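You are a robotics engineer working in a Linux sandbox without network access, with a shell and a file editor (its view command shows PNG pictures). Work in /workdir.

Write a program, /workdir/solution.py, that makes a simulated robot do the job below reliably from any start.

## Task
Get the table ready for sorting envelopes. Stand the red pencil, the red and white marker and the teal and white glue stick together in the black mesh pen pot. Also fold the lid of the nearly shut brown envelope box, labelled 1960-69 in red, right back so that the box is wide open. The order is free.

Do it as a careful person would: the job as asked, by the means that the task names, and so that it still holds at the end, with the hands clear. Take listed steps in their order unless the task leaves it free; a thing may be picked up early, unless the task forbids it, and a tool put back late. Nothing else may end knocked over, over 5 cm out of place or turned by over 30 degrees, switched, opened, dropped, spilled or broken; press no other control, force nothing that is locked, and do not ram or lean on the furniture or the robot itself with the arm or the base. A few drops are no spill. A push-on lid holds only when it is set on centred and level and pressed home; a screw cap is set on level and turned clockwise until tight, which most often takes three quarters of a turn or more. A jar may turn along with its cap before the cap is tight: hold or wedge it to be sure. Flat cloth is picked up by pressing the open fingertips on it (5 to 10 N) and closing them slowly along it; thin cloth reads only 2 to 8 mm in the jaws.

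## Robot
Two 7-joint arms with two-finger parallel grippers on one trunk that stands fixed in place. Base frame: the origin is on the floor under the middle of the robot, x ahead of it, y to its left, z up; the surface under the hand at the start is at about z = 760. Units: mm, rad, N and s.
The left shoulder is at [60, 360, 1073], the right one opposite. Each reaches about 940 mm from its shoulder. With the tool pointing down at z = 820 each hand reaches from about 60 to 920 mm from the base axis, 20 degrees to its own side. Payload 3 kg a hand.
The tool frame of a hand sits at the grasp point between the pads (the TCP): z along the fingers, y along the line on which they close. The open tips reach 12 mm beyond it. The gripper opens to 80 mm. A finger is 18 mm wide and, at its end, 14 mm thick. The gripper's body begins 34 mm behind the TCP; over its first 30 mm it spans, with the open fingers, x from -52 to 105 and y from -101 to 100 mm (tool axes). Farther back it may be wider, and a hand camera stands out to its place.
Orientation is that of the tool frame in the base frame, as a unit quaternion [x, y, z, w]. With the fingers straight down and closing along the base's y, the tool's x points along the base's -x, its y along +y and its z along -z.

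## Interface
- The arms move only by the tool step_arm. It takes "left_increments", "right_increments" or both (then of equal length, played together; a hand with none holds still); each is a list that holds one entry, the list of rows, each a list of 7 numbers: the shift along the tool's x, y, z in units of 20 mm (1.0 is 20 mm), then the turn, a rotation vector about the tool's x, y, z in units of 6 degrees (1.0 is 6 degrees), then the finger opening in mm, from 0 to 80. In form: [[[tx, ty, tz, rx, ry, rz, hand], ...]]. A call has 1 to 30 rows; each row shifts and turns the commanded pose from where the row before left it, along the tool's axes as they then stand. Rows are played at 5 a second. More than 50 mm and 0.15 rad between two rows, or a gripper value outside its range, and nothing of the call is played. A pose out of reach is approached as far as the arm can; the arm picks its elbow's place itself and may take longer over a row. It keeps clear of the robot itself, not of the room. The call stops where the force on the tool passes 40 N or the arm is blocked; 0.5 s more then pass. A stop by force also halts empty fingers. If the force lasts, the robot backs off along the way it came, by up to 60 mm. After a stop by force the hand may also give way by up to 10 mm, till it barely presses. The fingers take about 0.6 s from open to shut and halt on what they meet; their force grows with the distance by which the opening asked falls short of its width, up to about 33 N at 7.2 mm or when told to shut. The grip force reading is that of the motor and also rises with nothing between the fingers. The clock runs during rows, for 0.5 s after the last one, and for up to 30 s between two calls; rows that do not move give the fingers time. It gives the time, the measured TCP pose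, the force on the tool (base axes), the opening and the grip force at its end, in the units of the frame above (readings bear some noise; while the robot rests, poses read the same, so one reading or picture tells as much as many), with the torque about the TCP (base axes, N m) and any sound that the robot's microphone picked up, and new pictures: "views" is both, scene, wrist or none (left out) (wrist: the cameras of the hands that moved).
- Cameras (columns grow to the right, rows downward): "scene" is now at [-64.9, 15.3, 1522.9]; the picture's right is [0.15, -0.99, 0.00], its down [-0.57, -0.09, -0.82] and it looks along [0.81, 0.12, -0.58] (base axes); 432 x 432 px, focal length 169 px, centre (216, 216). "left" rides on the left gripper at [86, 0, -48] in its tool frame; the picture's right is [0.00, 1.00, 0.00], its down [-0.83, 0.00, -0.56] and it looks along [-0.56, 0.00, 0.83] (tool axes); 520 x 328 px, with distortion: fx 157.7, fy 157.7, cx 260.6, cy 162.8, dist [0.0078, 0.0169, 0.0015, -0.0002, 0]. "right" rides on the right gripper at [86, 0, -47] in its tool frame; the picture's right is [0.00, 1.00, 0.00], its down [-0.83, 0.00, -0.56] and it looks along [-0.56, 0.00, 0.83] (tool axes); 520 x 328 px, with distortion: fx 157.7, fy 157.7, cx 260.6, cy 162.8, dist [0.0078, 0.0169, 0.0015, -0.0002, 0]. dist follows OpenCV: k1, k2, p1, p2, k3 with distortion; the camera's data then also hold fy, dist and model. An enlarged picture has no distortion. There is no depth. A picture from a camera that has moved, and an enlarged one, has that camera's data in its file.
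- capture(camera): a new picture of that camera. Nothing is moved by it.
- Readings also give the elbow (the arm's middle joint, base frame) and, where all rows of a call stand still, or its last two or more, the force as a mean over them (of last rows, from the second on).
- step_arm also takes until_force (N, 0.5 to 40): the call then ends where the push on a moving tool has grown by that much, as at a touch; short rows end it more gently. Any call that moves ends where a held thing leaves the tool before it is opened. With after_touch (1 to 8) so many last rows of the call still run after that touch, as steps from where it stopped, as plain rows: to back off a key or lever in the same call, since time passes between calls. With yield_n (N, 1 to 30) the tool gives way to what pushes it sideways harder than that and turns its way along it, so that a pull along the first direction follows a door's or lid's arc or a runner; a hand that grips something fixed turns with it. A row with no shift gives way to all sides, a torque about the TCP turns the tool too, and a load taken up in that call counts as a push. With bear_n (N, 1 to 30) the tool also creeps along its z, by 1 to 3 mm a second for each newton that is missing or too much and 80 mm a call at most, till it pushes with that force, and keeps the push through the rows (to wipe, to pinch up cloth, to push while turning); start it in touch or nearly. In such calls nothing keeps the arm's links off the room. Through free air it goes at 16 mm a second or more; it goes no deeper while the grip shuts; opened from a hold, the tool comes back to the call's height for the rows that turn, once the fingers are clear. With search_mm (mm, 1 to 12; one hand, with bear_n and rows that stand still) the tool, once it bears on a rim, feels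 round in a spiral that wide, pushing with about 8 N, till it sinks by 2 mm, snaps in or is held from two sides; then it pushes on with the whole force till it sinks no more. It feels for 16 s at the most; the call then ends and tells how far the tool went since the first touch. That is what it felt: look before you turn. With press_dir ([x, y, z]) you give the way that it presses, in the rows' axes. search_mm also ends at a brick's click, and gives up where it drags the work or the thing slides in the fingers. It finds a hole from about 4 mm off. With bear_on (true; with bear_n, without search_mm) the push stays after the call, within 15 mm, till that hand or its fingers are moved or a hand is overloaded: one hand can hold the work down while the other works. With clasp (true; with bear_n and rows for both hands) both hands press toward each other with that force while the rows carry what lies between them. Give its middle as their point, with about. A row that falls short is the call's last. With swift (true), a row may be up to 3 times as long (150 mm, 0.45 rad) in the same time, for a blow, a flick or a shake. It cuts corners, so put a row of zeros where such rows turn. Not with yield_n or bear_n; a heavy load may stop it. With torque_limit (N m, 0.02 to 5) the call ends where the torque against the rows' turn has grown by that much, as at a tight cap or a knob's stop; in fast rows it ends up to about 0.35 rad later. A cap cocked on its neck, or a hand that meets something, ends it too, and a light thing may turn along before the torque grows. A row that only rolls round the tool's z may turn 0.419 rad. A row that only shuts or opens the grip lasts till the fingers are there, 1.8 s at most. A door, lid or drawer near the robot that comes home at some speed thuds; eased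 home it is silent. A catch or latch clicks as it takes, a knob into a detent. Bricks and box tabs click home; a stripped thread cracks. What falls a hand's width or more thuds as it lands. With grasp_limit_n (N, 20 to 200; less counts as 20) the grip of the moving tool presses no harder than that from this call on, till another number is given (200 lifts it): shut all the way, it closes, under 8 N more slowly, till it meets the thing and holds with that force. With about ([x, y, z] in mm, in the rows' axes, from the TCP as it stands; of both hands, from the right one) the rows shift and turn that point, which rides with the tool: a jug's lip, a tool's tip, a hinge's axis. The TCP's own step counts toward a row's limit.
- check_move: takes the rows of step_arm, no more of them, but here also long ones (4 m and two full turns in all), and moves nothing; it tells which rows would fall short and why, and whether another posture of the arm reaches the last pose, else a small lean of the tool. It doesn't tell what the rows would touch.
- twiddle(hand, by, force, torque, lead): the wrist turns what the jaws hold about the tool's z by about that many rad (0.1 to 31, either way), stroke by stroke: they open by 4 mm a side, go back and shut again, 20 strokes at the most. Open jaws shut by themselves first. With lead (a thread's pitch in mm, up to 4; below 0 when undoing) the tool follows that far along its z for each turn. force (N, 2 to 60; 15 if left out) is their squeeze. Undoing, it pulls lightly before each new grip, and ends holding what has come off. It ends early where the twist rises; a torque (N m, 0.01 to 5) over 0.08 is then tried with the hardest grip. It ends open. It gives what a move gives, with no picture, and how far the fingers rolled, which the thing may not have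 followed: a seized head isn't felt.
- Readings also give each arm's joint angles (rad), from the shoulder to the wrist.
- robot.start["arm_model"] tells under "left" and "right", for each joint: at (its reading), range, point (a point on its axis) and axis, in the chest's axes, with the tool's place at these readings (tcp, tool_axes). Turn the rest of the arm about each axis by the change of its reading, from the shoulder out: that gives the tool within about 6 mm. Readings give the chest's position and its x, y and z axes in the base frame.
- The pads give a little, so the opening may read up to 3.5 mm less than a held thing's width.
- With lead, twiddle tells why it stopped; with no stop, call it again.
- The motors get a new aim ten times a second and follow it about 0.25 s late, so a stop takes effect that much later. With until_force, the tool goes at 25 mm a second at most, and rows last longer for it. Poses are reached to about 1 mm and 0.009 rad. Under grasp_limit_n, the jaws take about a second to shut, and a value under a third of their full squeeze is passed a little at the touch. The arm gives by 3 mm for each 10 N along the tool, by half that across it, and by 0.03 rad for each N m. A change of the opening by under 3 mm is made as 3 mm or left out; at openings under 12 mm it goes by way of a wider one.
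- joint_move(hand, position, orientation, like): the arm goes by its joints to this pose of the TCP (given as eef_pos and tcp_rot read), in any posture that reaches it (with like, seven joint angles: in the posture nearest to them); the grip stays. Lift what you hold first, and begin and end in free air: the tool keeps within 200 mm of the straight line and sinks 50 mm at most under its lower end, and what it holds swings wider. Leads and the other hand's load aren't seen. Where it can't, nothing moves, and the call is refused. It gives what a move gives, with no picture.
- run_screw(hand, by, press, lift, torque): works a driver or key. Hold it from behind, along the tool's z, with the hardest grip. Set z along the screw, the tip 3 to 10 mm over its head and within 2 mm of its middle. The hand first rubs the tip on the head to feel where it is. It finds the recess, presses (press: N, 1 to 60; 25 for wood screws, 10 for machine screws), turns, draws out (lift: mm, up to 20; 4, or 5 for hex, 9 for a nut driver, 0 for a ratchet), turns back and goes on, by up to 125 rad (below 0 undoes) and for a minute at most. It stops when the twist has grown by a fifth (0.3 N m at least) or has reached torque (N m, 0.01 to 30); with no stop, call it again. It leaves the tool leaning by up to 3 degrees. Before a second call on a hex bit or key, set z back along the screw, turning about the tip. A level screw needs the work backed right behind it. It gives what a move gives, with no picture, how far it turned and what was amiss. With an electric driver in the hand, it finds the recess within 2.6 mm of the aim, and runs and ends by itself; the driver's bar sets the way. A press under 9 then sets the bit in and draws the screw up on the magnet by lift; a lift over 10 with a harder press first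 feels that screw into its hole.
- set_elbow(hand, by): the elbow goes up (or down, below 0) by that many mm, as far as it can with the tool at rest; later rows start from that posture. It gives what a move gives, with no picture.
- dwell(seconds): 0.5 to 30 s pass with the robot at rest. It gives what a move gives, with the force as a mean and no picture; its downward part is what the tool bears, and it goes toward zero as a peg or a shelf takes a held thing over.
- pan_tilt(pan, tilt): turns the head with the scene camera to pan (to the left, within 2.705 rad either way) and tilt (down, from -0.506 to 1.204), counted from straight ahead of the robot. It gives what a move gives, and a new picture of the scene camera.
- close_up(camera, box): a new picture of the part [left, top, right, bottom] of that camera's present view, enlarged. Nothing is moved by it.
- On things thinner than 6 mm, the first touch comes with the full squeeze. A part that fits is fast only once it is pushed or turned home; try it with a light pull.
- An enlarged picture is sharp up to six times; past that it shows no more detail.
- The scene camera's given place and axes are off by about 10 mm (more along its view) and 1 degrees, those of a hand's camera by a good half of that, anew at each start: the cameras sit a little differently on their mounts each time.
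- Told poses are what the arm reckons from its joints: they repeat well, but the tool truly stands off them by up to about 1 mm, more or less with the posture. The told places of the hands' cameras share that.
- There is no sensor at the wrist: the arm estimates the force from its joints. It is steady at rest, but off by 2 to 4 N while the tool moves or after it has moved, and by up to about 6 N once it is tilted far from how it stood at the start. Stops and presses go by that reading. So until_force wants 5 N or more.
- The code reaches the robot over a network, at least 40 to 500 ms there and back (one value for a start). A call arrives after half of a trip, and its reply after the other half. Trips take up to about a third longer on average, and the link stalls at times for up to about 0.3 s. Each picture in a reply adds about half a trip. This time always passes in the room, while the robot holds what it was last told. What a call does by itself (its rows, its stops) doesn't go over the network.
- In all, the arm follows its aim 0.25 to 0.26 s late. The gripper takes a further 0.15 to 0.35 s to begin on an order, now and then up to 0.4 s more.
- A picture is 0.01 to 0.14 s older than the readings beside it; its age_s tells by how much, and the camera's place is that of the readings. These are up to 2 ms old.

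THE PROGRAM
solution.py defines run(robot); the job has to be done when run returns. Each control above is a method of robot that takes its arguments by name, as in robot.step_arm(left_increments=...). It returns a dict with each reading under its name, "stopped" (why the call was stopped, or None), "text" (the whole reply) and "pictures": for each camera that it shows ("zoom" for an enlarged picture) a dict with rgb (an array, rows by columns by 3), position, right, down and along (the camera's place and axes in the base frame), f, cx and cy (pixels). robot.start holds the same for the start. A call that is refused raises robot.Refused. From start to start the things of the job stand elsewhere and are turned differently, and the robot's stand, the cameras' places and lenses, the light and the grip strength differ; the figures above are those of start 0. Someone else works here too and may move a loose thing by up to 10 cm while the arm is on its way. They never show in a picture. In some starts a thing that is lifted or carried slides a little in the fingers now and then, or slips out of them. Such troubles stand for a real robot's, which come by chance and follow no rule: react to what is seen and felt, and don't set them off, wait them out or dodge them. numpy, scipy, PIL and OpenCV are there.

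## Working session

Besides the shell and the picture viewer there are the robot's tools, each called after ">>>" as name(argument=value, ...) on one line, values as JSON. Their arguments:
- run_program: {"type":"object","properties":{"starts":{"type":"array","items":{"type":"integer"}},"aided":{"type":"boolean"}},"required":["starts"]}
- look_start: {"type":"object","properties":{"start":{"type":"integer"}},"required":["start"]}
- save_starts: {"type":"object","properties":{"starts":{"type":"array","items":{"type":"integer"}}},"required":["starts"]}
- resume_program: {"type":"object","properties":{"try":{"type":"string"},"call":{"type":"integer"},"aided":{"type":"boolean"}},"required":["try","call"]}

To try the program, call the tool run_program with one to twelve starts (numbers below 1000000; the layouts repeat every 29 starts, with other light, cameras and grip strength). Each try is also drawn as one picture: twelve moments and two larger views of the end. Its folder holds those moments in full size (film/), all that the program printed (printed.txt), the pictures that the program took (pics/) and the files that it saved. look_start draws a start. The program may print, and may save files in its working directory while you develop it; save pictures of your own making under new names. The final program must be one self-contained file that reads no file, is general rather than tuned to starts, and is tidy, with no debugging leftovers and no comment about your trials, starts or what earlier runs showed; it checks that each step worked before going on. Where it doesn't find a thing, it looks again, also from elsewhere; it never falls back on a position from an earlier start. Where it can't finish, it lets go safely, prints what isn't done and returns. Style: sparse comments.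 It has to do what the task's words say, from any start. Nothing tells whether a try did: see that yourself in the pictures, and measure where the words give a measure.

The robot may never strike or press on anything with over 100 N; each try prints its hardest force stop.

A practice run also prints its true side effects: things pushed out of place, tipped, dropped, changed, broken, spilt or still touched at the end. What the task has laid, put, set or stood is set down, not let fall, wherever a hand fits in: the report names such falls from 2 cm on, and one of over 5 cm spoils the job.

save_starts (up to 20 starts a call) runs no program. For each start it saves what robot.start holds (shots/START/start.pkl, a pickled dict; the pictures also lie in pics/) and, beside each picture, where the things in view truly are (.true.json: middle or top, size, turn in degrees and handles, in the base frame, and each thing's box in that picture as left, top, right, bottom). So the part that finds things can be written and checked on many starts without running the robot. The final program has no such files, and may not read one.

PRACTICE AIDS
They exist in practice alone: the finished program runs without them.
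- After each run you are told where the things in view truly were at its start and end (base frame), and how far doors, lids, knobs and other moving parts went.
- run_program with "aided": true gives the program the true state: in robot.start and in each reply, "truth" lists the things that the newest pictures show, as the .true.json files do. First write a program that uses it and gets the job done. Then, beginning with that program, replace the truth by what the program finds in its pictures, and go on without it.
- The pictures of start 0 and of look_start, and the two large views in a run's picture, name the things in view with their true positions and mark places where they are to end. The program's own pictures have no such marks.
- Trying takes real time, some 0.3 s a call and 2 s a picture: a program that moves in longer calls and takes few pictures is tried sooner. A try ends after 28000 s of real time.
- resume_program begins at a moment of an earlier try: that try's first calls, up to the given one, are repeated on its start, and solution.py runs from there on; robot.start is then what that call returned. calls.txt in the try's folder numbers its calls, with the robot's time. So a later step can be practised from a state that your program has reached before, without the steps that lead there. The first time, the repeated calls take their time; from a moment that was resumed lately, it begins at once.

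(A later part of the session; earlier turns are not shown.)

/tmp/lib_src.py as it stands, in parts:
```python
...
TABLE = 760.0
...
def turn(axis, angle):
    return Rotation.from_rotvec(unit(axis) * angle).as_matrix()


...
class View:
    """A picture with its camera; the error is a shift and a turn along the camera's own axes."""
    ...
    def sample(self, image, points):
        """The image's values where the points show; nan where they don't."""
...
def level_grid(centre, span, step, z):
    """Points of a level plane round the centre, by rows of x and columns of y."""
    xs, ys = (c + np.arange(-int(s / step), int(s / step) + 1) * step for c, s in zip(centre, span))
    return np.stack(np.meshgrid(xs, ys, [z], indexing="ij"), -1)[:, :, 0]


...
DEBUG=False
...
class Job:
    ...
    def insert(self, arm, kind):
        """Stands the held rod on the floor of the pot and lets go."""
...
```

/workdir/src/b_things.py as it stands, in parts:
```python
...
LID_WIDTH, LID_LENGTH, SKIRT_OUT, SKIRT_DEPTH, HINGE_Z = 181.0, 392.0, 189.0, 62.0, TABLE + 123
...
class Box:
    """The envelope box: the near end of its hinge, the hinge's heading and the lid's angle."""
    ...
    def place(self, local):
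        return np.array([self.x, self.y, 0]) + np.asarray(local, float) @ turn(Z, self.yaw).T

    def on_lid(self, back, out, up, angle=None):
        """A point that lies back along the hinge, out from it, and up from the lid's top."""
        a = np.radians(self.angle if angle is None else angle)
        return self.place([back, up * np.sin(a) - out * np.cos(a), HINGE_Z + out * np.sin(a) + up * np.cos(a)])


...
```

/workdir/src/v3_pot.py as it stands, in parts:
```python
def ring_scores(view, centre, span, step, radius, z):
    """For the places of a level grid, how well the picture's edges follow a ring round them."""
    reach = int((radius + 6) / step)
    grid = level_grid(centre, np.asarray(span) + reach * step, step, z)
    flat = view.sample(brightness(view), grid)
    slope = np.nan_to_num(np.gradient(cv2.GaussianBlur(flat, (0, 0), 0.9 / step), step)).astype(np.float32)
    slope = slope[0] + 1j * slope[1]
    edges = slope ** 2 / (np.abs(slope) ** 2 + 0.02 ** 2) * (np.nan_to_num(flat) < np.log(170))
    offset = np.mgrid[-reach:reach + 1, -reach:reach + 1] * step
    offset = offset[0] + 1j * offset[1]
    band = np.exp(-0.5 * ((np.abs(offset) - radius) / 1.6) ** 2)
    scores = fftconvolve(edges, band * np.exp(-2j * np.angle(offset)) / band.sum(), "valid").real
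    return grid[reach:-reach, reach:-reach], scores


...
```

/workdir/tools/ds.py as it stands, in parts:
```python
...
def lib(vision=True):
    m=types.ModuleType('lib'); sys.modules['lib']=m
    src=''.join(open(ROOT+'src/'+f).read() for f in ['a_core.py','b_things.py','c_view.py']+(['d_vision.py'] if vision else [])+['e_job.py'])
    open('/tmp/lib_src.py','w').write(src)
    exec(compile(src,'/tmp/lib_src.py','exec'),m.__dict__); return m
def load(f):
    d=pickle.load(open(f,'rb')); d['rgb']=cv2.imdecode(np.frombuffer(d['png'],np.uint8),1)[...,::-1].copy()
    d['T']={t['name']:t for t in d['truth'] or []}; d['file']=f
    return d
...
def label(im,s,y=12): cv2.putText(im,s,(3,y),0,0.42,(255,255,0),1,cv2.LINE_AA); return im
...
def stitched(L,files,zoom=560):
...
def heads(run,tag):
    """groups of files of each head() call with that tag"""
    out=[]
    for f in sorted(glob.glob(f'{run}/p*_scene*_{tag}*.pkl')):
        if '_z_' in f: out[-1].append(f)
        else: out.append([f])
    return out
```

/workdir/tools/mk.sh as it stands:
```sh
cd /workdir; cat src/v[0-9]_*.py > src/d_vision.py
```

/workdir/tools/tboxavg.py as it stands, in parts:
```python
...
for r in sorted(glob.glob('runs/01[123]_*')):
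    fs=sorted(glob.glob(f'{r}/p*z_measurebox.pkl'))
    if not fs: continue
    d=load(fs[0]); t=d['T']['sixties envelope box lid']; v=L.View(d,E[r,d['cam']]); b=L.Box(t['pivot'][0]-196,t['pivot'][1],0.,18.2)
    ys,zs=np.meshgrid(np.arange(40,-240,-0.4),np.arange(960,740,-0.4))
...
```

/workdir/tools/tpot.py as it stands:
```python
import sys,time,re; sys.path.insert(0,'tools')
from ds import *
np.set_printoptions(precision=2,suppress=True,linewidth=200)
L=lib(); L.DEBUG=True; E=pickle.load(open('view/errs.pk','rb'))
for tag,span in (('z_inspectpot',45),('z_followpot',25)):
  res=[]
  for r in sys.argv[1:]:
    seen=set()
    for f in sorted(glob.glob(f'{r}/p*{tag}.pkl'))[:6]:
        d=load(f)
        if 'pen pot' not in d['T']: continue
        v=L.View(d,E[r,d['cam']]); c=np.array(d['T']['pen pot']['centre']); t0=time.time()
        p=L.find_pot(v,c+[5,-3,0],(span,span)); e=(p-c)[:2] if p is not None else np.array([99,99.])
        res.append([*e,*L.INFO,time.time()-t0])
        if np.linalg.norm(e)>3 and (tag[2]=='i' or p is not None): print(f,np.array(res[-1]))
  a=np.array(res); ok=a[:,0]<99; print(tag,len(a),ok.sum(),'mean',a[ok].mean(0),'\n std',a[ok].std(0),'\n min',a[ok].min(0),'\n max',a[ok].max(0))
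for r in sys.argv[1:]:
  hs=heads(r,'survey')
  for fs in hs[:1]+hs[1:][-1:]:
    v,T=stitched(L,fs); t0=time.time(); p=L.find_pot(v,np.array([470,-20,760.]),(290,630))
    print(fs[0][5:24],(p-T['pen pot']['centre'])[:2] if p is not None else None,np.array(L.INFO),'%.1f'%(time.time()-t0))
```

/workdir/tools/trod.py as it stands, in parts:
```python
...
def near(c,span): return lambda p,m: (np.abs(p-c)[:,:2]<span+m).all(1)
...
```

View /workdir/view/m.png

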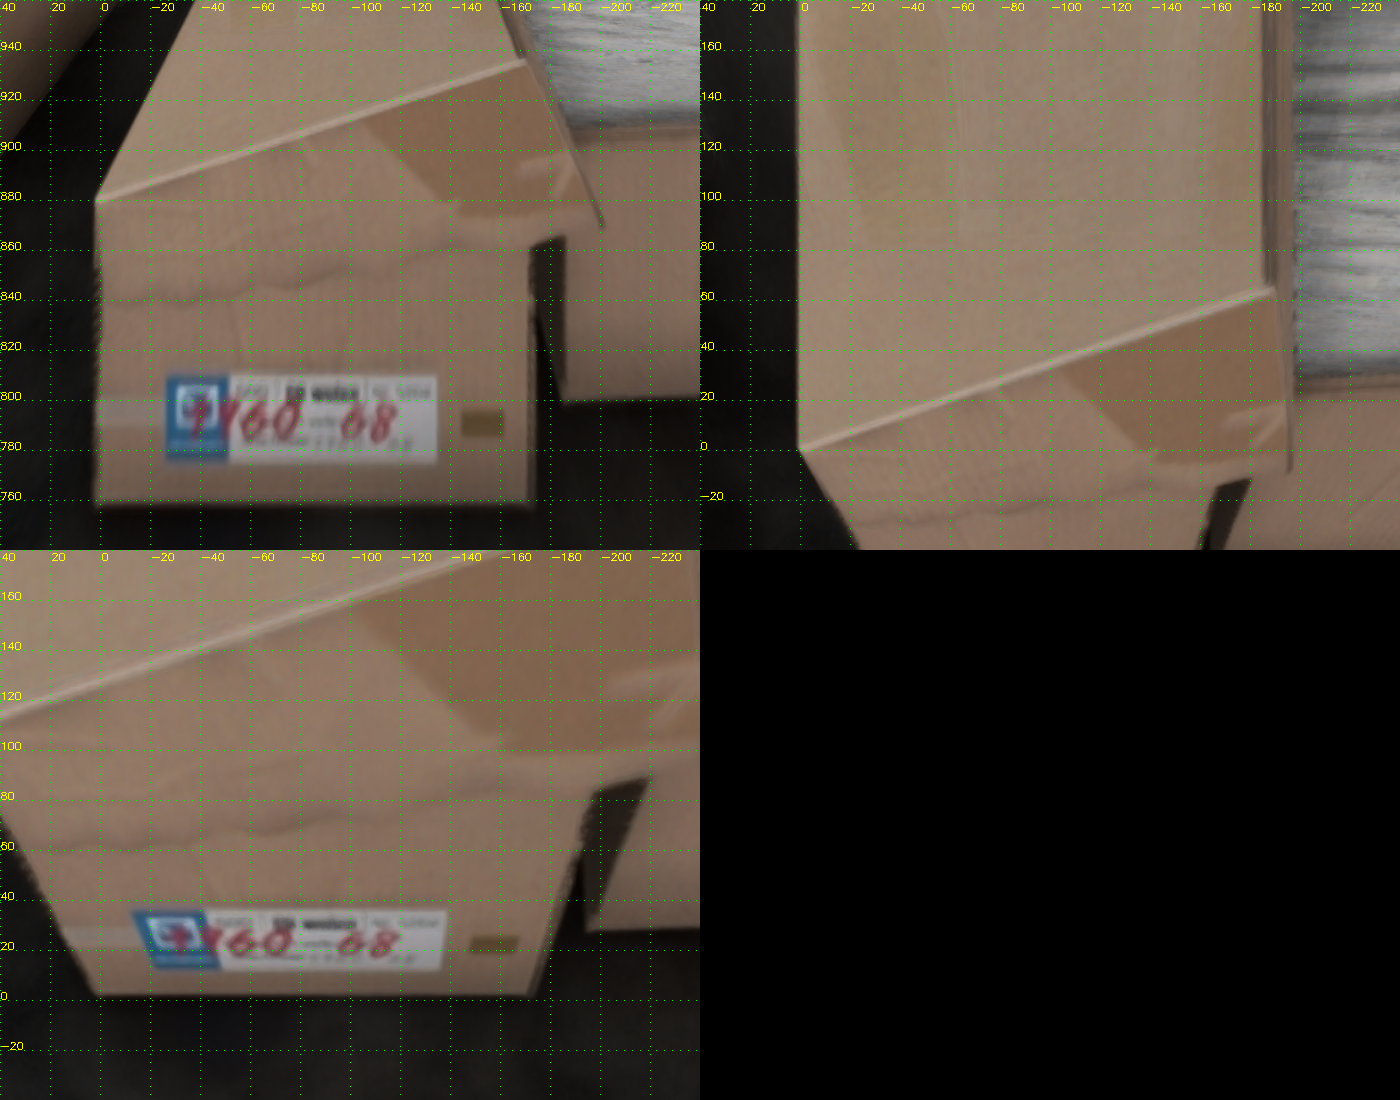

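```bash
cd /workdir && cat > src/v4_box.py <<'E'


def warmth(view):
    """Red less blue: high on brown card, low on the table, the label and the envelopes."""
    return cv2.GaussianBlur(view.rgb[..., 0].astype(np.float32) - view.rgb[..., 2], (0, 0), 0.7)


def front_marks(width):
    """Pairs of points, a warm one and a cold one, across the edges of the box's front and of its label."""
    edges = (((-3, 0), (-167, 0), (0, 1), 14), ((2, 8), (2, 100), (-1, 0), 8), ((-172, 8), (-172, 60), (1, 0), 3),
             ((-31, 17), (-130, 17), (0, -1), 8), ((-31, 51), (-130, 51), (0, 1), 8), ((-26, 21), (-26, 47), (1, 0), 4),
             ((-135, 21), (-135, 47), (-1, 0), 4), ((-51, 21), (-51, 47), (-1, 0), 2))
    pairs = np.hstack([np.linspace(start, end, count) + width * np.multiply.outer([1, -1], way)[:, None]
                       for start, end, way, count in edges])
    return np.insert(pairs + [0, TABLE], 0, 1.5, -1)


def lid_angle(view, box):
    """The lid's angle: at rest while card covers the envelopes, else that of its edge against the dark."""
    warm = warmth(view)
    card = np.nanmedian(view.sample(warm, box.place([[1.5, y, TABLE + 62] for y in range(-160, -10, 5)])))
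    top = view.sample(warm, box.place([[x, y, HINGE_Z] for x in range(25, 90, 8) for y in range(-165, -75, 8)]))
    if not (top < 0.5 * card).mean() > 0.5:
        return LID_AT_REST
    angles = np.arange(60, 200, 2.0)
    pairs = np.array([[[box.on_lid(0, out, up, angle) for out in range(15, 115, 5)] for up in (-7, 7)] for angle in angles])
    inner, outer = view.sample(warm, pairs).transpose(1, 0, 2)
    return angles[np.nan_to_num(np.tanh((inner - outer) / (0.5 * card))).mean(1).argmax()]


def find_box(view, near=None):
    """The box with the label and the nearly shut lid or, near where it was, with its lid at any angle; or None."""
    warm = warmth(view)

    def best_of(middle, span, step, yaws, width):
        marks, skirt = front_marks(width), [[0, y, HINGE_Z + 14] for y in range(-160, -100, 10)]
        places = level_grid(middle, span, step, 0).reshape(-1, 1, 3)
        best = (-1, None)
        for yaw in yaws:
            warmer, colder = view.sample(warm, places + (marks @ turn(Z, yaw).T)[:, None])
            scores = np.nan_to_num(np.tanh((warmer - colder) / 18)).mean(1)
            if near is None:
                shut = np.nan_to_num(view.sample(warm, places + skirt @ turn(Z, yaw).T)).mean(1)
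                scores *= np.clip(shut / np.maximum(np.nan_to_num(warmer[:, :14]).mean(1), 10), 0.4, 1)
            if scores.max() > best[0]:
                best = (scores.max(), Box(*places[scores.argmax(), 0, :2], yaw, LID_AT_REST))
        return best

    middle, span = ((near.x, near.y), (60, 60)) if near else ((680, 100), (180, 320))
    score, box = best_of(middle, span, 4, np.radians([-12, -6, 0, 6, 12]), 5)
    for step, width in ((1.5, 3), (0.5, 1.5)):
        box = best_of((box.x, box.y), (4 * step, 4 * step), step, box.yaw + np.radians(np.arange(-3, 4) * step * 0.7), width)[1]
    if DEBUG: global INFO; INFO = score
    if score < 0.5:
        return None
    box.angle = lid_angle(view, box)
    return box
E
sed -i 's/^LID_WIDTH, LID_LENGTH, SKIRT_OUT, SKIRT_DEPTH, HINGE_Z = .*/LID_WIDTH, SKIRT_OUT, SKIRT_DEPTH, HINGE_Z, LID_AT_REST = 181.0, 189.0, 62.0, TABLE + 123, 18.2/' src/b_things.py
python - <<'E'
s=open('/workdir/src/v3_pot.py').read()
s=s.replace(" * (np.nan_to_num(flat) < np.log(170))"," * (ndimage.maximum_filter(np.nan_to_num(flat), int(7 / step)) < 5.1)")
open('/workdir/src/v3_pot.py','w').write(s)
E
sh tools/mk.sh; cat > tools/tbox.py <<'E'
import sys,time,re; sys.path.insert(0,'tools')
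from ds import *
np.set_printoptions(precision=1,suppress=True,linewidth=200)
L=lib(); L.DEBUG=True; E=pickle.load(open('view/errs.pk','rb'))
def rep(v,T,near):
    t=T['sixties envelope box lid']; tb=L.Box(t['pivot'][0]-196,t['pivot'][1],0.,t['now']); t0=time.time()
    b=L.find_box(v,L.Box(tb.x+20,tb.y-20,0,18) if near else None)
    return (f'{np.array([b.x-tb.x,b.y-tb.y,np.degrees(b.yaw)])} a {b.angle}/{tb.angle}' if b else 'NONE')+' s%.2f %.1fs'%(L.INFO,time.time()-t0)
for r in sys.argv[1:]:
    out=r[5:]+' | '+rep(*stitched(L,heads(r,'survey')[0]),False)
    fs=sorted(glob.glob(f'{r}/p*z_measurebox.pkl'))
    if fs:
        d=load(fs[0]); out+=' | '+rep(L.View(d,E[r,d['cam']]),d['T'],True)
        out+=' | '+rep(*stitched(L,heads(r,'checklid')[0]),True)
    print(out)
E
python tools/tbox.py runs/011_start0 runs/012_* runs/013_*; python tools/tpot.py runs/011_start0 runs/012_* runs/013_* | grep -v followpot.pkl | awk 'NR<9 || /p033/' | cut -c1-80
```

```text
011_start0 | [-0.5 13.5  0.3] a 18.2/18.2 s0.94 0.5s | [ 0.5 -0.5  0. ] a 18.2/18.2 s0.93 0.0s | [-2.  13.   0.7] a 182.0/180.1 s0.90 0.1s
012_start1 | [-12.  -12.5   1. ] a 18.2/18.2 s0.94 0.4s | [ 1.  -0.5  0. ] a 18.2/18.2 s0.92 0.0s | [-14.  -19.5   0.7] a 182.0/180.1 s0.95 0.1s
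012_start13 | [25.   0.   1.7] a 18.2/18.2 s0.97 0.4s | [1.5 0.5 0. ] a 18.2/18.2 s0.96 0.0s | [26.5 -3.   1. ] a 182.0/180.1 s0.96 0.1s
012_start15 | [15.5 10.5  1.4] a 18.2/18.2 s0.90 0.4s | [0. 0. 0.] a 18.2/18.2 s0.85 0.0s | [7.5 6.  1. ] a 180.0/180.1 s0.79 0.1s
012_start2 | [10.5 35.  -0.7] a 18.2/18.2 s0.93 0.4s
012_start26 | [-13.5  -9.    1. ] a 18.2/18.2 s0.90 0.4s | [ 3.   0.  -0.3] a 18.2/18.2 s0.93 0.0s | [ -2.5 -11.    1.4] a 184.0/180.1 s0.91 0.1s
012_start4 | [ 6.5 14.  -0.7] a 18.2/18.2 s0.91 0.4s | [ 0.  -1.5 -0.3] a 18.2/18.2 s0.90 0.0s | [-6.5 15.5 -1. ] a 182.0/180.1 s0.88 0.1s
013_start10 | [35. 12.  0.] a 18.2/18.2 s0.95 0.4s | [ 0.5 -0.5  0. ] a 18.2/18.2 s0.90 0.0s | [27.5 16.5 -0.7] a 180.0/180.1 s0.91 0.1s
013_start11 | [-10.    4.5   0. ] a 18.2/18.2 s0.99 0.4s | [ 2.  -1.  -0.3] a 18.2/18.2 s0.93 0.0s | [-17.    1.5   0. ] a 182.0/180.1 s0.97 0.1s
013_start12 | [-23.   -4.   -1.4] a 18.2/18.2 s0.86 0.4s | [ 2.   0.  -0.3] a 18.2/18.2 s0.89 0.0s | [-24.5  -4.   -1. ] a 184.0/180.1 s0.84 0.1s
013_start2 | [10.5 35.  -0.7] a 18.2/18.2 s0.93 0.4s | [ 1.5 -1.   0. ] a 18.2/18.2 s0.89 0.0s | [ 7.  40.5 -0.3] a 184.0/180.1 s0.91 0.1s
013_start20 | [-9.  -0.5  1. ] a 18.2/18.2 s0.95 0.4s | [ 0.  -0.5  0. ] a 18.2/18.2 s0.92 0.0s | [ 3.5 -2.5  0.7] a 184.0/180.1 s0.92 0.1s
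013_start25 | [ 14.5 -14.5   0.3] a 18.2/18.2 s0.92 0.4s | [0. 0. 0.] a 18.2/18.2 s0.87 0.0s | [ 14.  -11.5   0. ] a 180.0/180.1 s0.89 0.1s
013_start3 | [-4.5  6.   0.3] a 18.2/18.2 s0.88 0.4s | [-0.5  0.   0.3] a 18.2/18.2 s0.91 0.0s | [-6.   4.5  0. ] a 182.0/180.1 s0.90 0.1s
013_start5 | [9.5 2.5 0.3] a 18.2/18.2 s0.96 0.4s | [ 1.  -0.5  0.3] a 18.2/18.2 s0.89 0.0s | [0.5 2.  0. ] a 180.0/180.1 s0.94 0.1s
013_start6 | [23.5 -5.   0.3] a 18.2/18.2 s0.95 0.4s | [ 0.  -0.5  0.3] a 18.2/18.2 s0.88 0.0s | [25.  -1.5 -0.7] a 182.0/180.1 s0.90 0.1s
013_start7 | [ -1.5 -10.    0. ] a 18.2/18.2 s0.94 0.5s | [ 0.  -1.5  0. ] a 18.2/18.2 s0.92 0.0s | [ -4.  -10.5  -0.3] a 180.0/180.1 s0.94 0.1s
013_start8 | [15.5 -1.5  1.4] a 18.2/18.2 s0.94 0.4s | [0.5 0.5 0. ] a 18.2/18.2 s0.95 0.0s | [19.  -4.5  1.4] a 182.0/180.1 s0.92 0.1s
013_start9 | [-31.   -2.5  -1.4] a 18.2/18.2 s0.89 0.5s | [ 1.5 -0.5  0. ] a 18.2/18.2 s0.88 0.0s | [-34.   -4.   -0.7] a 184.0/180.1 s0.90 0.1s
runs/012_start13/p039_right_z_inspectpot.pkl [ 2.2  -3.    0.26  0.29  0.51  0.2
runs/012_start13/p151_right_z_inspectpot.pkl [ 2.9  -2.3   0.11  0.26  0.36  0.1
runs/013_start6/p126_right_z_inspectpot.pkl [ 0.1  -3.    0.74  0.63  1.26  0.21
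z_inspectpot 91 91 mean [ 0.47 -0.83  0.77  0.67  1.32  0.24  0.03] 
 std [0.85 0.99 0.14 0.1  0.2  0.05 0.  ] 
 min [-1.3  -3.    0.11  0.26  0.36  0.12  0.02] 
 max [2.9  1.2  0.89 0.77 1.5  0.37 0.03]
z_followpot 51 49 mean [ 0.03 -0.16  0.42  0.34  0.7   0.19  0.02] 
011_start0/p033_sce [-0.6 15.9] [0.78 0.59 1.26 0.59] 0.1
012_start1/p033_sce [-11.39 -14.54] [0.8  0.48 1.24 0.54] 0.1
012_start13/p033_sc [18.43 -3.64] [0.8  0.59 1.28 0.59] 0.1
012_start15/p033_sc [15.35  9.04] [0.68 0.49 1.15 0.69] 0.1
012_start2/p033_sce [ 7.28 34.93] [0.79 0.61 1.28 0.48] 0.1
012_start26/p033_sc [4.05 2.04] [0.77 0.65 1.32 0.52] 0.1
012_start4/p033_sce [-7.38 14.65] [0.74 0.57 1.2  0.47] 0.1
013_start10/p033_sc [21.95  5.27] [0.83 0.49 1.26 0.66] 0.1
013_start11/p033_sc [-16.    6.4] [0.74 0.63 1.25 0.7 ] 0.1
013_start12/p033_sc [-17.88   1.88] [0.75 0.72 1.32 0.53] 0.1
013_start2/p033_sce [ 7.28 34.93] [0.77 0.62 1.27 0.48] 0.1
013_start20/p033_sc [0.56 8.81] [0.84 0.62 1.35 0.82] 0.1
013_start25/p033_sc [  6.12 -11.43] [0.8  0.5  1.24 0.58] 0.1
013_start3/p033_sce [-4.89  7.16] [0.73 0.56 1.2  0.51] 0.1
013_start5/p033_sce [ 0.8  -4.88] [0.73 0.52 1.16 0.5 ] 0.1
013_start6/p033_sce [14.6  -3.98] [0.73 0.59 1.21 0.54] 0.1
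013_start7/p033_sce [-4.93 -7.21] [0.8  0.57 1.27 0.55] 0.1
013_start8/p033_sce [12.75 -4.8 ] [0.8  0.51 1.24 0.55] 0.1
013_start9/p033_sce [-33.89   4.88] [0.76 0.6  1.25 0.64] 0.1
```

```bash
cd /workdir && ls -la . src tools runs && cat build.sh && cat src/a_core.py
```

```text
.:
total 88
drwxr-xr-x  9 agent agent  4096 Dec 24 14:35 .
drwxr-xr-x 22 root  root   4096 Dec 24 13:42 ..
-rwxr-xr-x  1 agent agent   470 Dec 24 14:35 build.sh
drwxr-xr-x  2 agent agent  4096 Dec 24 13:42 pics
drwxr-xr-x 29 agent agent  4096 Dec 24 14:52 runs
drwxr-xr-x 42 agent agent  4096 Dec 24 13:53 shots
-rw-r--r--  1 agent agent 46543 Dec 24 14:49 solution.py
drwxr-xr-x  2 agent agent  4096 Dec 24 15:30 src
drwxr-xr-x  3 agent agent  4096 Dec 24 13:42 start0
drwxr-xr-x  2 agent agent  4096 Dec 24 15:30 tools
drwxr-xr-x  2 agent agent  4096 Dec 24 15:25 view

runs:
total 172
drwxr-xr-x 29 agent agent  4096 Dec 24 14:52 .
drwxr-xr-x  9 agent agent  4096 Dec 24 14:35 ..
drwxr-xr-x  3 agent agent  4096 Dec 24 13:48 002_start1
drwxr-xr-x  4 agent agent  4096 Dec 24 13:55 004_start0
drwxr-xr-x  4 agent agent  4096 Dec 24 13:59 005_start0
drwxr-xr-x  4 agent agent  4096 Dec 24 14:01 006_start0
drwxr-xr-x  4 agent agent  4096 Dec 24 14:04 007_start0
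drwxr-xr-x  4 agent agent  4096 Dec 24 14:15 008_start9
drwxr-xr-x  4 agent agent  4096 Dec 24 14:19 009_start0
drwxr-xr-x  4 agent agent  4096 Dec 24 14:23 010_start0
drwxr-xr-x  4 agent agent  4096 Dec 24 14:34 011_start0
drwxr-xr-x  4 agent agent 12288 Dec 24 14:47 012_start1
drwxr-xr-x  4 agent agent  4096 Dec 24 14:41 012_start13
drwxr-xr-x  4 agent agent  4096 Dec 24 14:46 012_start15
drwxr-xr-x  4 agent agent  4096 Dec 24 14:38 012_start2
drwxr-xr-x  4 agent agent  4096 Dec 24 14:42 012_start26
drwxr-xr-x  4 agent agent  4096 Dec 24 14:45 012_start4
drwxr-xr-x  4 agent agent  4096 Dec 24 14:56 013_start10
drwxr-xr-x  4 agent agent  4096 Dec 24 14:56 013_start11
drwxr-xr-x  4 agent agent  4096 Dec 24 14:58 013_start12
drwxr-xr-x  4 agent agent 12288 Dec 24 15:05 013_start2
drwxr-xr-x  4 agent agent  4096 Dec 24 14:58 013_start20
drwxr-xr-x  4 agent agent  4096 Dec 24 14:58 013_start25
drwxr-xr-x  4 agent agent 20480 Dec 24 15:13 013_start3
drwxr-xr-x  4 agent agent  4096 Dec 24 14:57 013_start5
drwxr-xr-x  4 agent agent  4096 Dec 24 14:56 013_start6
drwxr-xr-x  4 agent agent  4096 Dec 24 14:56 013_start7
drwxr-xr-x  4 agent agent 20480 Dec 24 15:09 013_start8
drwxr-xr-x  4 agent agent  4096 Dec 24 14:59 013_start9

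src:
total 128
drwxr-xr-x 2 agent agent  4096 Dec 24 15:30 .
drwxr-xr-x 9 agent agent  4096 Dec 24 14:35 ..
-rw-r--r-- 1 agent agent  9010 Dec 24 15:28 a_core.py
-rw-r--r-- 1 agent agent  3200 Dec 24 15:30 b_things.py
-rw-r--r-- 1 agent agent  2615 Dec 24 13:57 base0.py
-rw-r--r-- 1 agent agent  5448 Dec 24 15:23 c_view.py
-rw-r--r-- 1 agent agent  2233 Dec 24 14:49 d_truth.py
-rw-r--r-- 1 agent agent 15102 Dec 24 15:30 d_vision.py
-rw-r--r-- 1 agent agent  1803 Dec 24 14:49 dev.py
-rw-r--r-- 1 agent agent  1137 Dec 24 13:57 e1.py
-rw-r--r-- 1 agent agent  1732 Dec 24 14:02 e2.py
-rw-r--r-- 1 agent agent  3061 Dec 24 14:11 e3.py
-rw-r--r-- 1 agent agent  3616 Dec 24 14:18 e4.py
-rw-r--r-- 1 agent agent 24322 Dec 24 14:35 e_job.py
-rw-r--r-- 1 agent agent  1685 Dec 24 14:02 kin0.py
-rw-r--r-- 1 agent agent  3176 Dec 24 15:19 v1_calib.py
-rw-r--r-- 1 agent agent  7184 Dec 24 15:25 v2_rods.py
-rw-r--r-- 1 agent agent  1626 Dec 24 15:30 v3_pot.py
-rw-r--r-- 1 agent agent  3116 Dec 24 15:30 v4_box.py
-rw-r--r-- 1 agent agent  1260 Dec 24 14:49 z_dev.py

tools:
total 88
drwxr-xr-x 2 agent agent 4096 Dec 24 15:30 .
drwxr-xr-x 9 agent agent 4096 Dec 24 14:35 ..
-rw-r--r-- 1 agent agent 2272 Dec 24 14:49 ds.py
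-rw-r--r-- 1 agent agent  541 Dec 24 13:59 geo.py
-rw-r--r-- 1 agent agent 1211 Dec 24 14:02 k1.py
-rw-r--r-- 1 agent agent 1376 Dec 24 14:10 k2.py
-rw-r--r-- 1 agent agent   51 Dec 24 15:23 mk.sh
-rw-r--r-- 1 agent agent  630 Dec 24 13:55 mont.py
-rw-r--r-- 1 agent agent  800 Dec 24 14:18 pm.py
-rw-r--r-- 1 agent agent  828 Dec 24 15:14 slips.py
-rw-r--r-- 1 agent agent 1078 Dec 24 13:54 tab.py
-rw-r--r-- 1 agent agent  832 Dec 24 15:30 tbox.py
-rw-r--r-- 1 agent agent 1175 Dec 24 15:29 tboxavg.py
-rw-r--r-- 1 agent agent 1530 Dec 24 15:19 tcal.py
-rw-r--r-- 1 agent agent  452 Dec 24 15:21 tcol.py
-rw-r--r-- 1 agent agent  659 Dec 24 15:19 tfing.py
-rw-r--r-- 1 agent agent 1187 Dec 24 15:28 tpot.py
-rw-r--r-- 1 agent agent 1030 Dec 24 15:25 tprof.py
-rw-r--r-- 1 agent agent  633 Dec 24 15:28 tring.py
-rw-r--r-- 1 agent agent  714 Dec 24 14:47 trk.py
-rw-r--r-- 1 agent agent 1456 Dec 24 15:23 trod.py
-rw-r--r-- 1 agent agent  855 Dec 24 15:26 tsurv.py
#!/bin/bash
cd /workdir
case $1 in
 truth) cat src/a_core.py src/b_things.py src/c_view.py src/d_truth.py src/e_job.py src/dev.py src/z_dev.py > solution.py;;
 dev) cat src/a_core.py src/b_things.py src/c_view.py src/d_vision.py src/e_job.py src/dev.py src/z_dev.py > solution.py;;
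 final) cat src/a_core.py src/b_things.py src/c_view.py src/d_vision.py src/e_job.py > solution.py;;
esac
python -c "import ast;ast.parse(open('solution.py').read())" && wc -l solution.py
"""Stand the glue stick, marker and pencil in the pen pot and fold back the envelope box's lid."""
from dataclasses import dataclass
from functools import cached_property, partial
from itertools import combinations

import cv2
import numpy as np
from scipy import ndimage
from scipy.optimize import least_squares
from scipy.signal import fftconvolve
from scipy.spatial.transform import Rotation

X, Y, Z = np.eye(3)
TABLE = 760.0
SAFE_Z = 1060.0


class Trouble(Exception):
    """A step did not work out."""


def unit(v):
    v = np.asarray(v, float)
    return v / np.linalg.norm(v, axis=-1, keepdims=True)


def norm(v):
    return np.linalg.norm(v, axis=-1)


def heading(angle):
    return np.stack([np.cos(angle), np.sin(angle), np.zeros_like(angle)], -1)


def at_height(p, z):
    return np.array([p[0], p[1], z], float)


def frame(z, x):
    """Tool axes with the fingers along z and the camera on the side of x."""
    z = unit(z)
    x = unit(x - np.dot(x, z) * z)
    return np.column_stack([x, np.cross(z, x), z])


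def turn(axis, angle):
    return Rotation.from_rotvec(unit(axis) * angle).as_matrix()


def rotvec(matrix):
    return Rotation.from_matrix(matrix).as_rotvec()


def slanted(azimuth, tilt, camera_up):
    """Tool axes that point down and, by the tilt, towards the azimuth."""
    w = heading(azimuth)
    x = w * np.cos(tilt) + Z * np.sin(tilt)
    return frame(w * np.sin(tilt) - Z * np.cos(tilt), x if camera_up else -x)


DOWN = frame(-Z, -X)


# ---------------------------------------------------------------- arms

class Chain:
    """Kinematics of one arm, for many postures at once."""

    def __init__(self, model, chest):
        self.zero = np.array(model["at"])
        self.low, self.high = np.array(model["range"]).T
        self.point = np.array(model["point"]) + chest
        self.axis = unit(model["axis"])
        self.tcp = np.array(model["tcp"]) + chest
        self.tool = frame(model["tool_axes"][2], np.array(model["tool_axes"][0]))
        self.skew = np.array([np.cross(np.eye(3), a) for a in self.axis])

    def forward(self, q):
        """Tool places, tool axes, joint places and joint axes."""
        rot, shift = np.tile(np.eye(3), (len(q), 1, 1)), np.zeros((len(q), 3))
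        points, axes = np.empty((2, len(q), 7, 3))
        for j, k in enumerate(self.skew):
            points[:, j], axes[:, j] = rot @ self.point[j] + shift, rot @ self.axis[j]
            a = (q[:, j] - self.zero[j])[:, None, None]
            rot = rot @ (np.eye(3) + np.sin(a) * k + (1 - np.cos(a)) * (k @ k))
            shift = points[:, j] - rot @ self.point[j]
        return rot @ self.tcp + shift, rot @ self.tool, points, axes

    def room(self, q):
        return np.minimum(q - self.low, self.high - q)

    def inverse(self, pos, rot, q, steps=45):
        """Postures near q that keep off the joint limits, and how far they miss."""
        for step in range(steps + 1):
            tcp, tool, points, axes = self.forward(q)
            miss = np.hstack([(pos - tcp) / 300, rotvec(rot @ tool.transpose(0, 2, 1))])
            if step == steps:
                return q, 300 * norm(miss)
            jac_t = np.concatenate([np.cross(axes, tcp[:, None] - points) / 300, axes], 2)
            jac = jac_t.transpose(0, 2, 1)
            room = self.room(q)
            ease = 0.1 * np.sign(self.low + self.high - 2 * q) * np.exp(-room / 0.3) * (step < steps - 5)
            weighted = jac_t * np.clip((room - 0.05) / 0.15, 0.02, 1)[..., None]
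            rest = miss[..., None] - jac @ ease[..., None]
            dq = (weighted @ np.linalg.solve(jac @ weighted + 1e-3 * np.eye(6), rest))[..., 0] + ease
            dq *= np.minimum(1, 0.4 / (np.abs(dq).max(1, keepdims=True) + 1e-9))
            q = np.clip(q + dq, self.low + 0.05, self.high - 0.05)


class Arm:
    def __init__(self, robot, state, name):
        self.robot, self.state, self.name = robot, state, name
        self.side = 1 if name == "left" else -1
        self.chain = Chain(robot.start["arm_model"][name], np.array(state["chest position"]))
        self.opening = 80.0
        self.camera_error = np.zeros(6)

    @property
    def pos(self):
        return np.array(self.state[self.name + "_eef_pos"], float)

    @property
    def rot(self):
        return Rotation.from_quat(self.state[self.name + "_tcp_rot"]).as_matrix()

    @property
    def joints(self):
        return np.array(self.state[self.name + "_joint angles"], float)

    @property
    def gap(self):
        return self.state[self.name + "_finger_gap"]

    def postures(self, poses):
        """For each pose an elbow-up posture and its joints' least room (below 0: out of reach)."""
        chain, rolls = self.chain, (-2.8, -0.8, 1.2)
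        pos = np.repeat([p for p, _ in poses], len(rolls), 0)
        rot = np.repeat([r for _, r in poses], len(rolls), 0)
        wrist = pos - 207 * rot[:, :, 2] - chain.point[0]
        q = np.tile([0, 0.2, 0, 1.9, 0, 1.2, 0], (len(pos), 1))
        q[:, 0] = np.arctan2(wrist[:, 1], wrist[:, 0]) * chain.axis[0, 2]
        q[:, 6] = np.tile(rolls, len(poses))
        q, miss = chain.inverse(pos, rot, q)
        room = chain.room(q)
        room[:, 3] = np.minimum(room[:, 3], 1.5 * (q[:, 3] - 0.55))
        good = (miss < 1.5) & (chain.forward(q)[2][:, 3, 2] > chain.point[0, 2] + 80)
        room = np.where(good, room.min(1), -1).reshape(len(poses), -1)
        best = room.argmax(1)
        return q.reshape(len(poses), -1, 7)[np.arange(len(poses)), best], room.max(1)

    def rows(self, way, mm, rad):
        pos, rot, rows = self.pos, self.rot, []
        for to_pos, to_rot in way:
            spin = rotvec(rot.T @ to_rot)
            n = int(max(norm(to_pos - pos) / mm, norm(spin) / rad)) + 1
            for _ in range(n):
                shift = rot.T @ (to_pos - pos) / n
                rows.append([*(shift / 20).tolist(), *(np.degrees(spin / n) / 6).tolist(), float(self.opening)])
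                rot = rot @ Rotation.from_rotvec(spin / n).as_matrix()
            pos = to_pos
        return rows

    def play(self, rows, **options):
        """Plays rows and tells why they were stopped, if they were."""
        for i in range(0, len(rows), 30):
            reply = self.robot.step_arm(**{self.name + "_increments": [rows[i:i + 30]]}, views="none", **options)
            self.state.update(reply)
            if reply["stopped"]:
                return reply["stopped"]
        return None

    def reaches(self, way):
        rows = self.rows(way, 400, 1.0)
        try:
            reply = self.robot.check_move(**{self.name + "_increments": [rows]})
        except self.robot.Refused:
            return False
        return "every row is in reach" in reply["text"]

    def move(self, way, mm=40, rad=0.12):
        stopped = self.play(self.rows(way, mm, rad))
        if stopped:
            raise Trouble(f"the {self.name} arm was stopped: {stopped}")
        pos, rot = way[-1]
        if norm(self.pos - pos) > 6 or norm(rotvec(self.rot.T @ rot)) > 0.06:
            raise Trouble(f"the {self.name} arm fell short")

    def feel(self, pos, rot, force=6.0):
        """Moves slowly and tells whether a touch ended the move."""
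        return bool(self.play(self.rows([(pos, rot)], 5, 0.04), until_force=force))

    def grip(self, opening, **options):
        self.opening = opening
        self.play([[0.0] * 6 + [float(opening)]] * 2, **options)

    def rise(self, z=SAFE_Z):
        if self.pos[2] < z - 5:
            self.play(self.rows([(at_height(self.pos, z), self.rot)], 40, 0.12))

    def route(self, pos, rot, q):
        """A straight way that turns the tool as the joints would on their way to q."""
        start = self.joints
        shares = np.linspace(0, 1, int(np.abs(q - start).max() / 0.7) + 2)[1:-1]
        if not len(shares):
            return [(pos, rot)]
        turned = self.chain.forward(start + shares[:, None] * (q - start))[1]
        return [(self.pos + s * (pos - self.pos), r) for s, r in zip(shares, turned)] + [(pos, rot)]

    def swing(self, pos, rot, q):
        try:
            self.state.update(self.robot.joint_move(
                hand=self.name, position=pos.tolist(), like=q.tolist(),
                orientation=Rotation.from_matrix(rot).as_quat().tolist()))
        except self.robot.Refused as why:
            raise Trouble(f"the {self.name} arm cannot get there: {why}") from why

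    def travel(self, pos, rot, height=SAFE_Z):
        """Up, across in a good posture, and down to the pose."""
        above = at_height(pos, max(pos[2], height))
        q, room = self.postures([(pos, rot)])
        if room[0] < 0:
            raise Trouble(f"out of the {self.name} arm's reach")
        q = self.chain.inverse(above, rot, q, 20)[0][0]
        self.rise(height)
        self.swing(above, rot, q)
        self.move([(pos, rot)])

    def park(self):
        home = np.array([300.0, 680.0 * self.side, 1200.0])
        if norm(self.pos - home) > 20:
            self.travel(home, DOWN)
```

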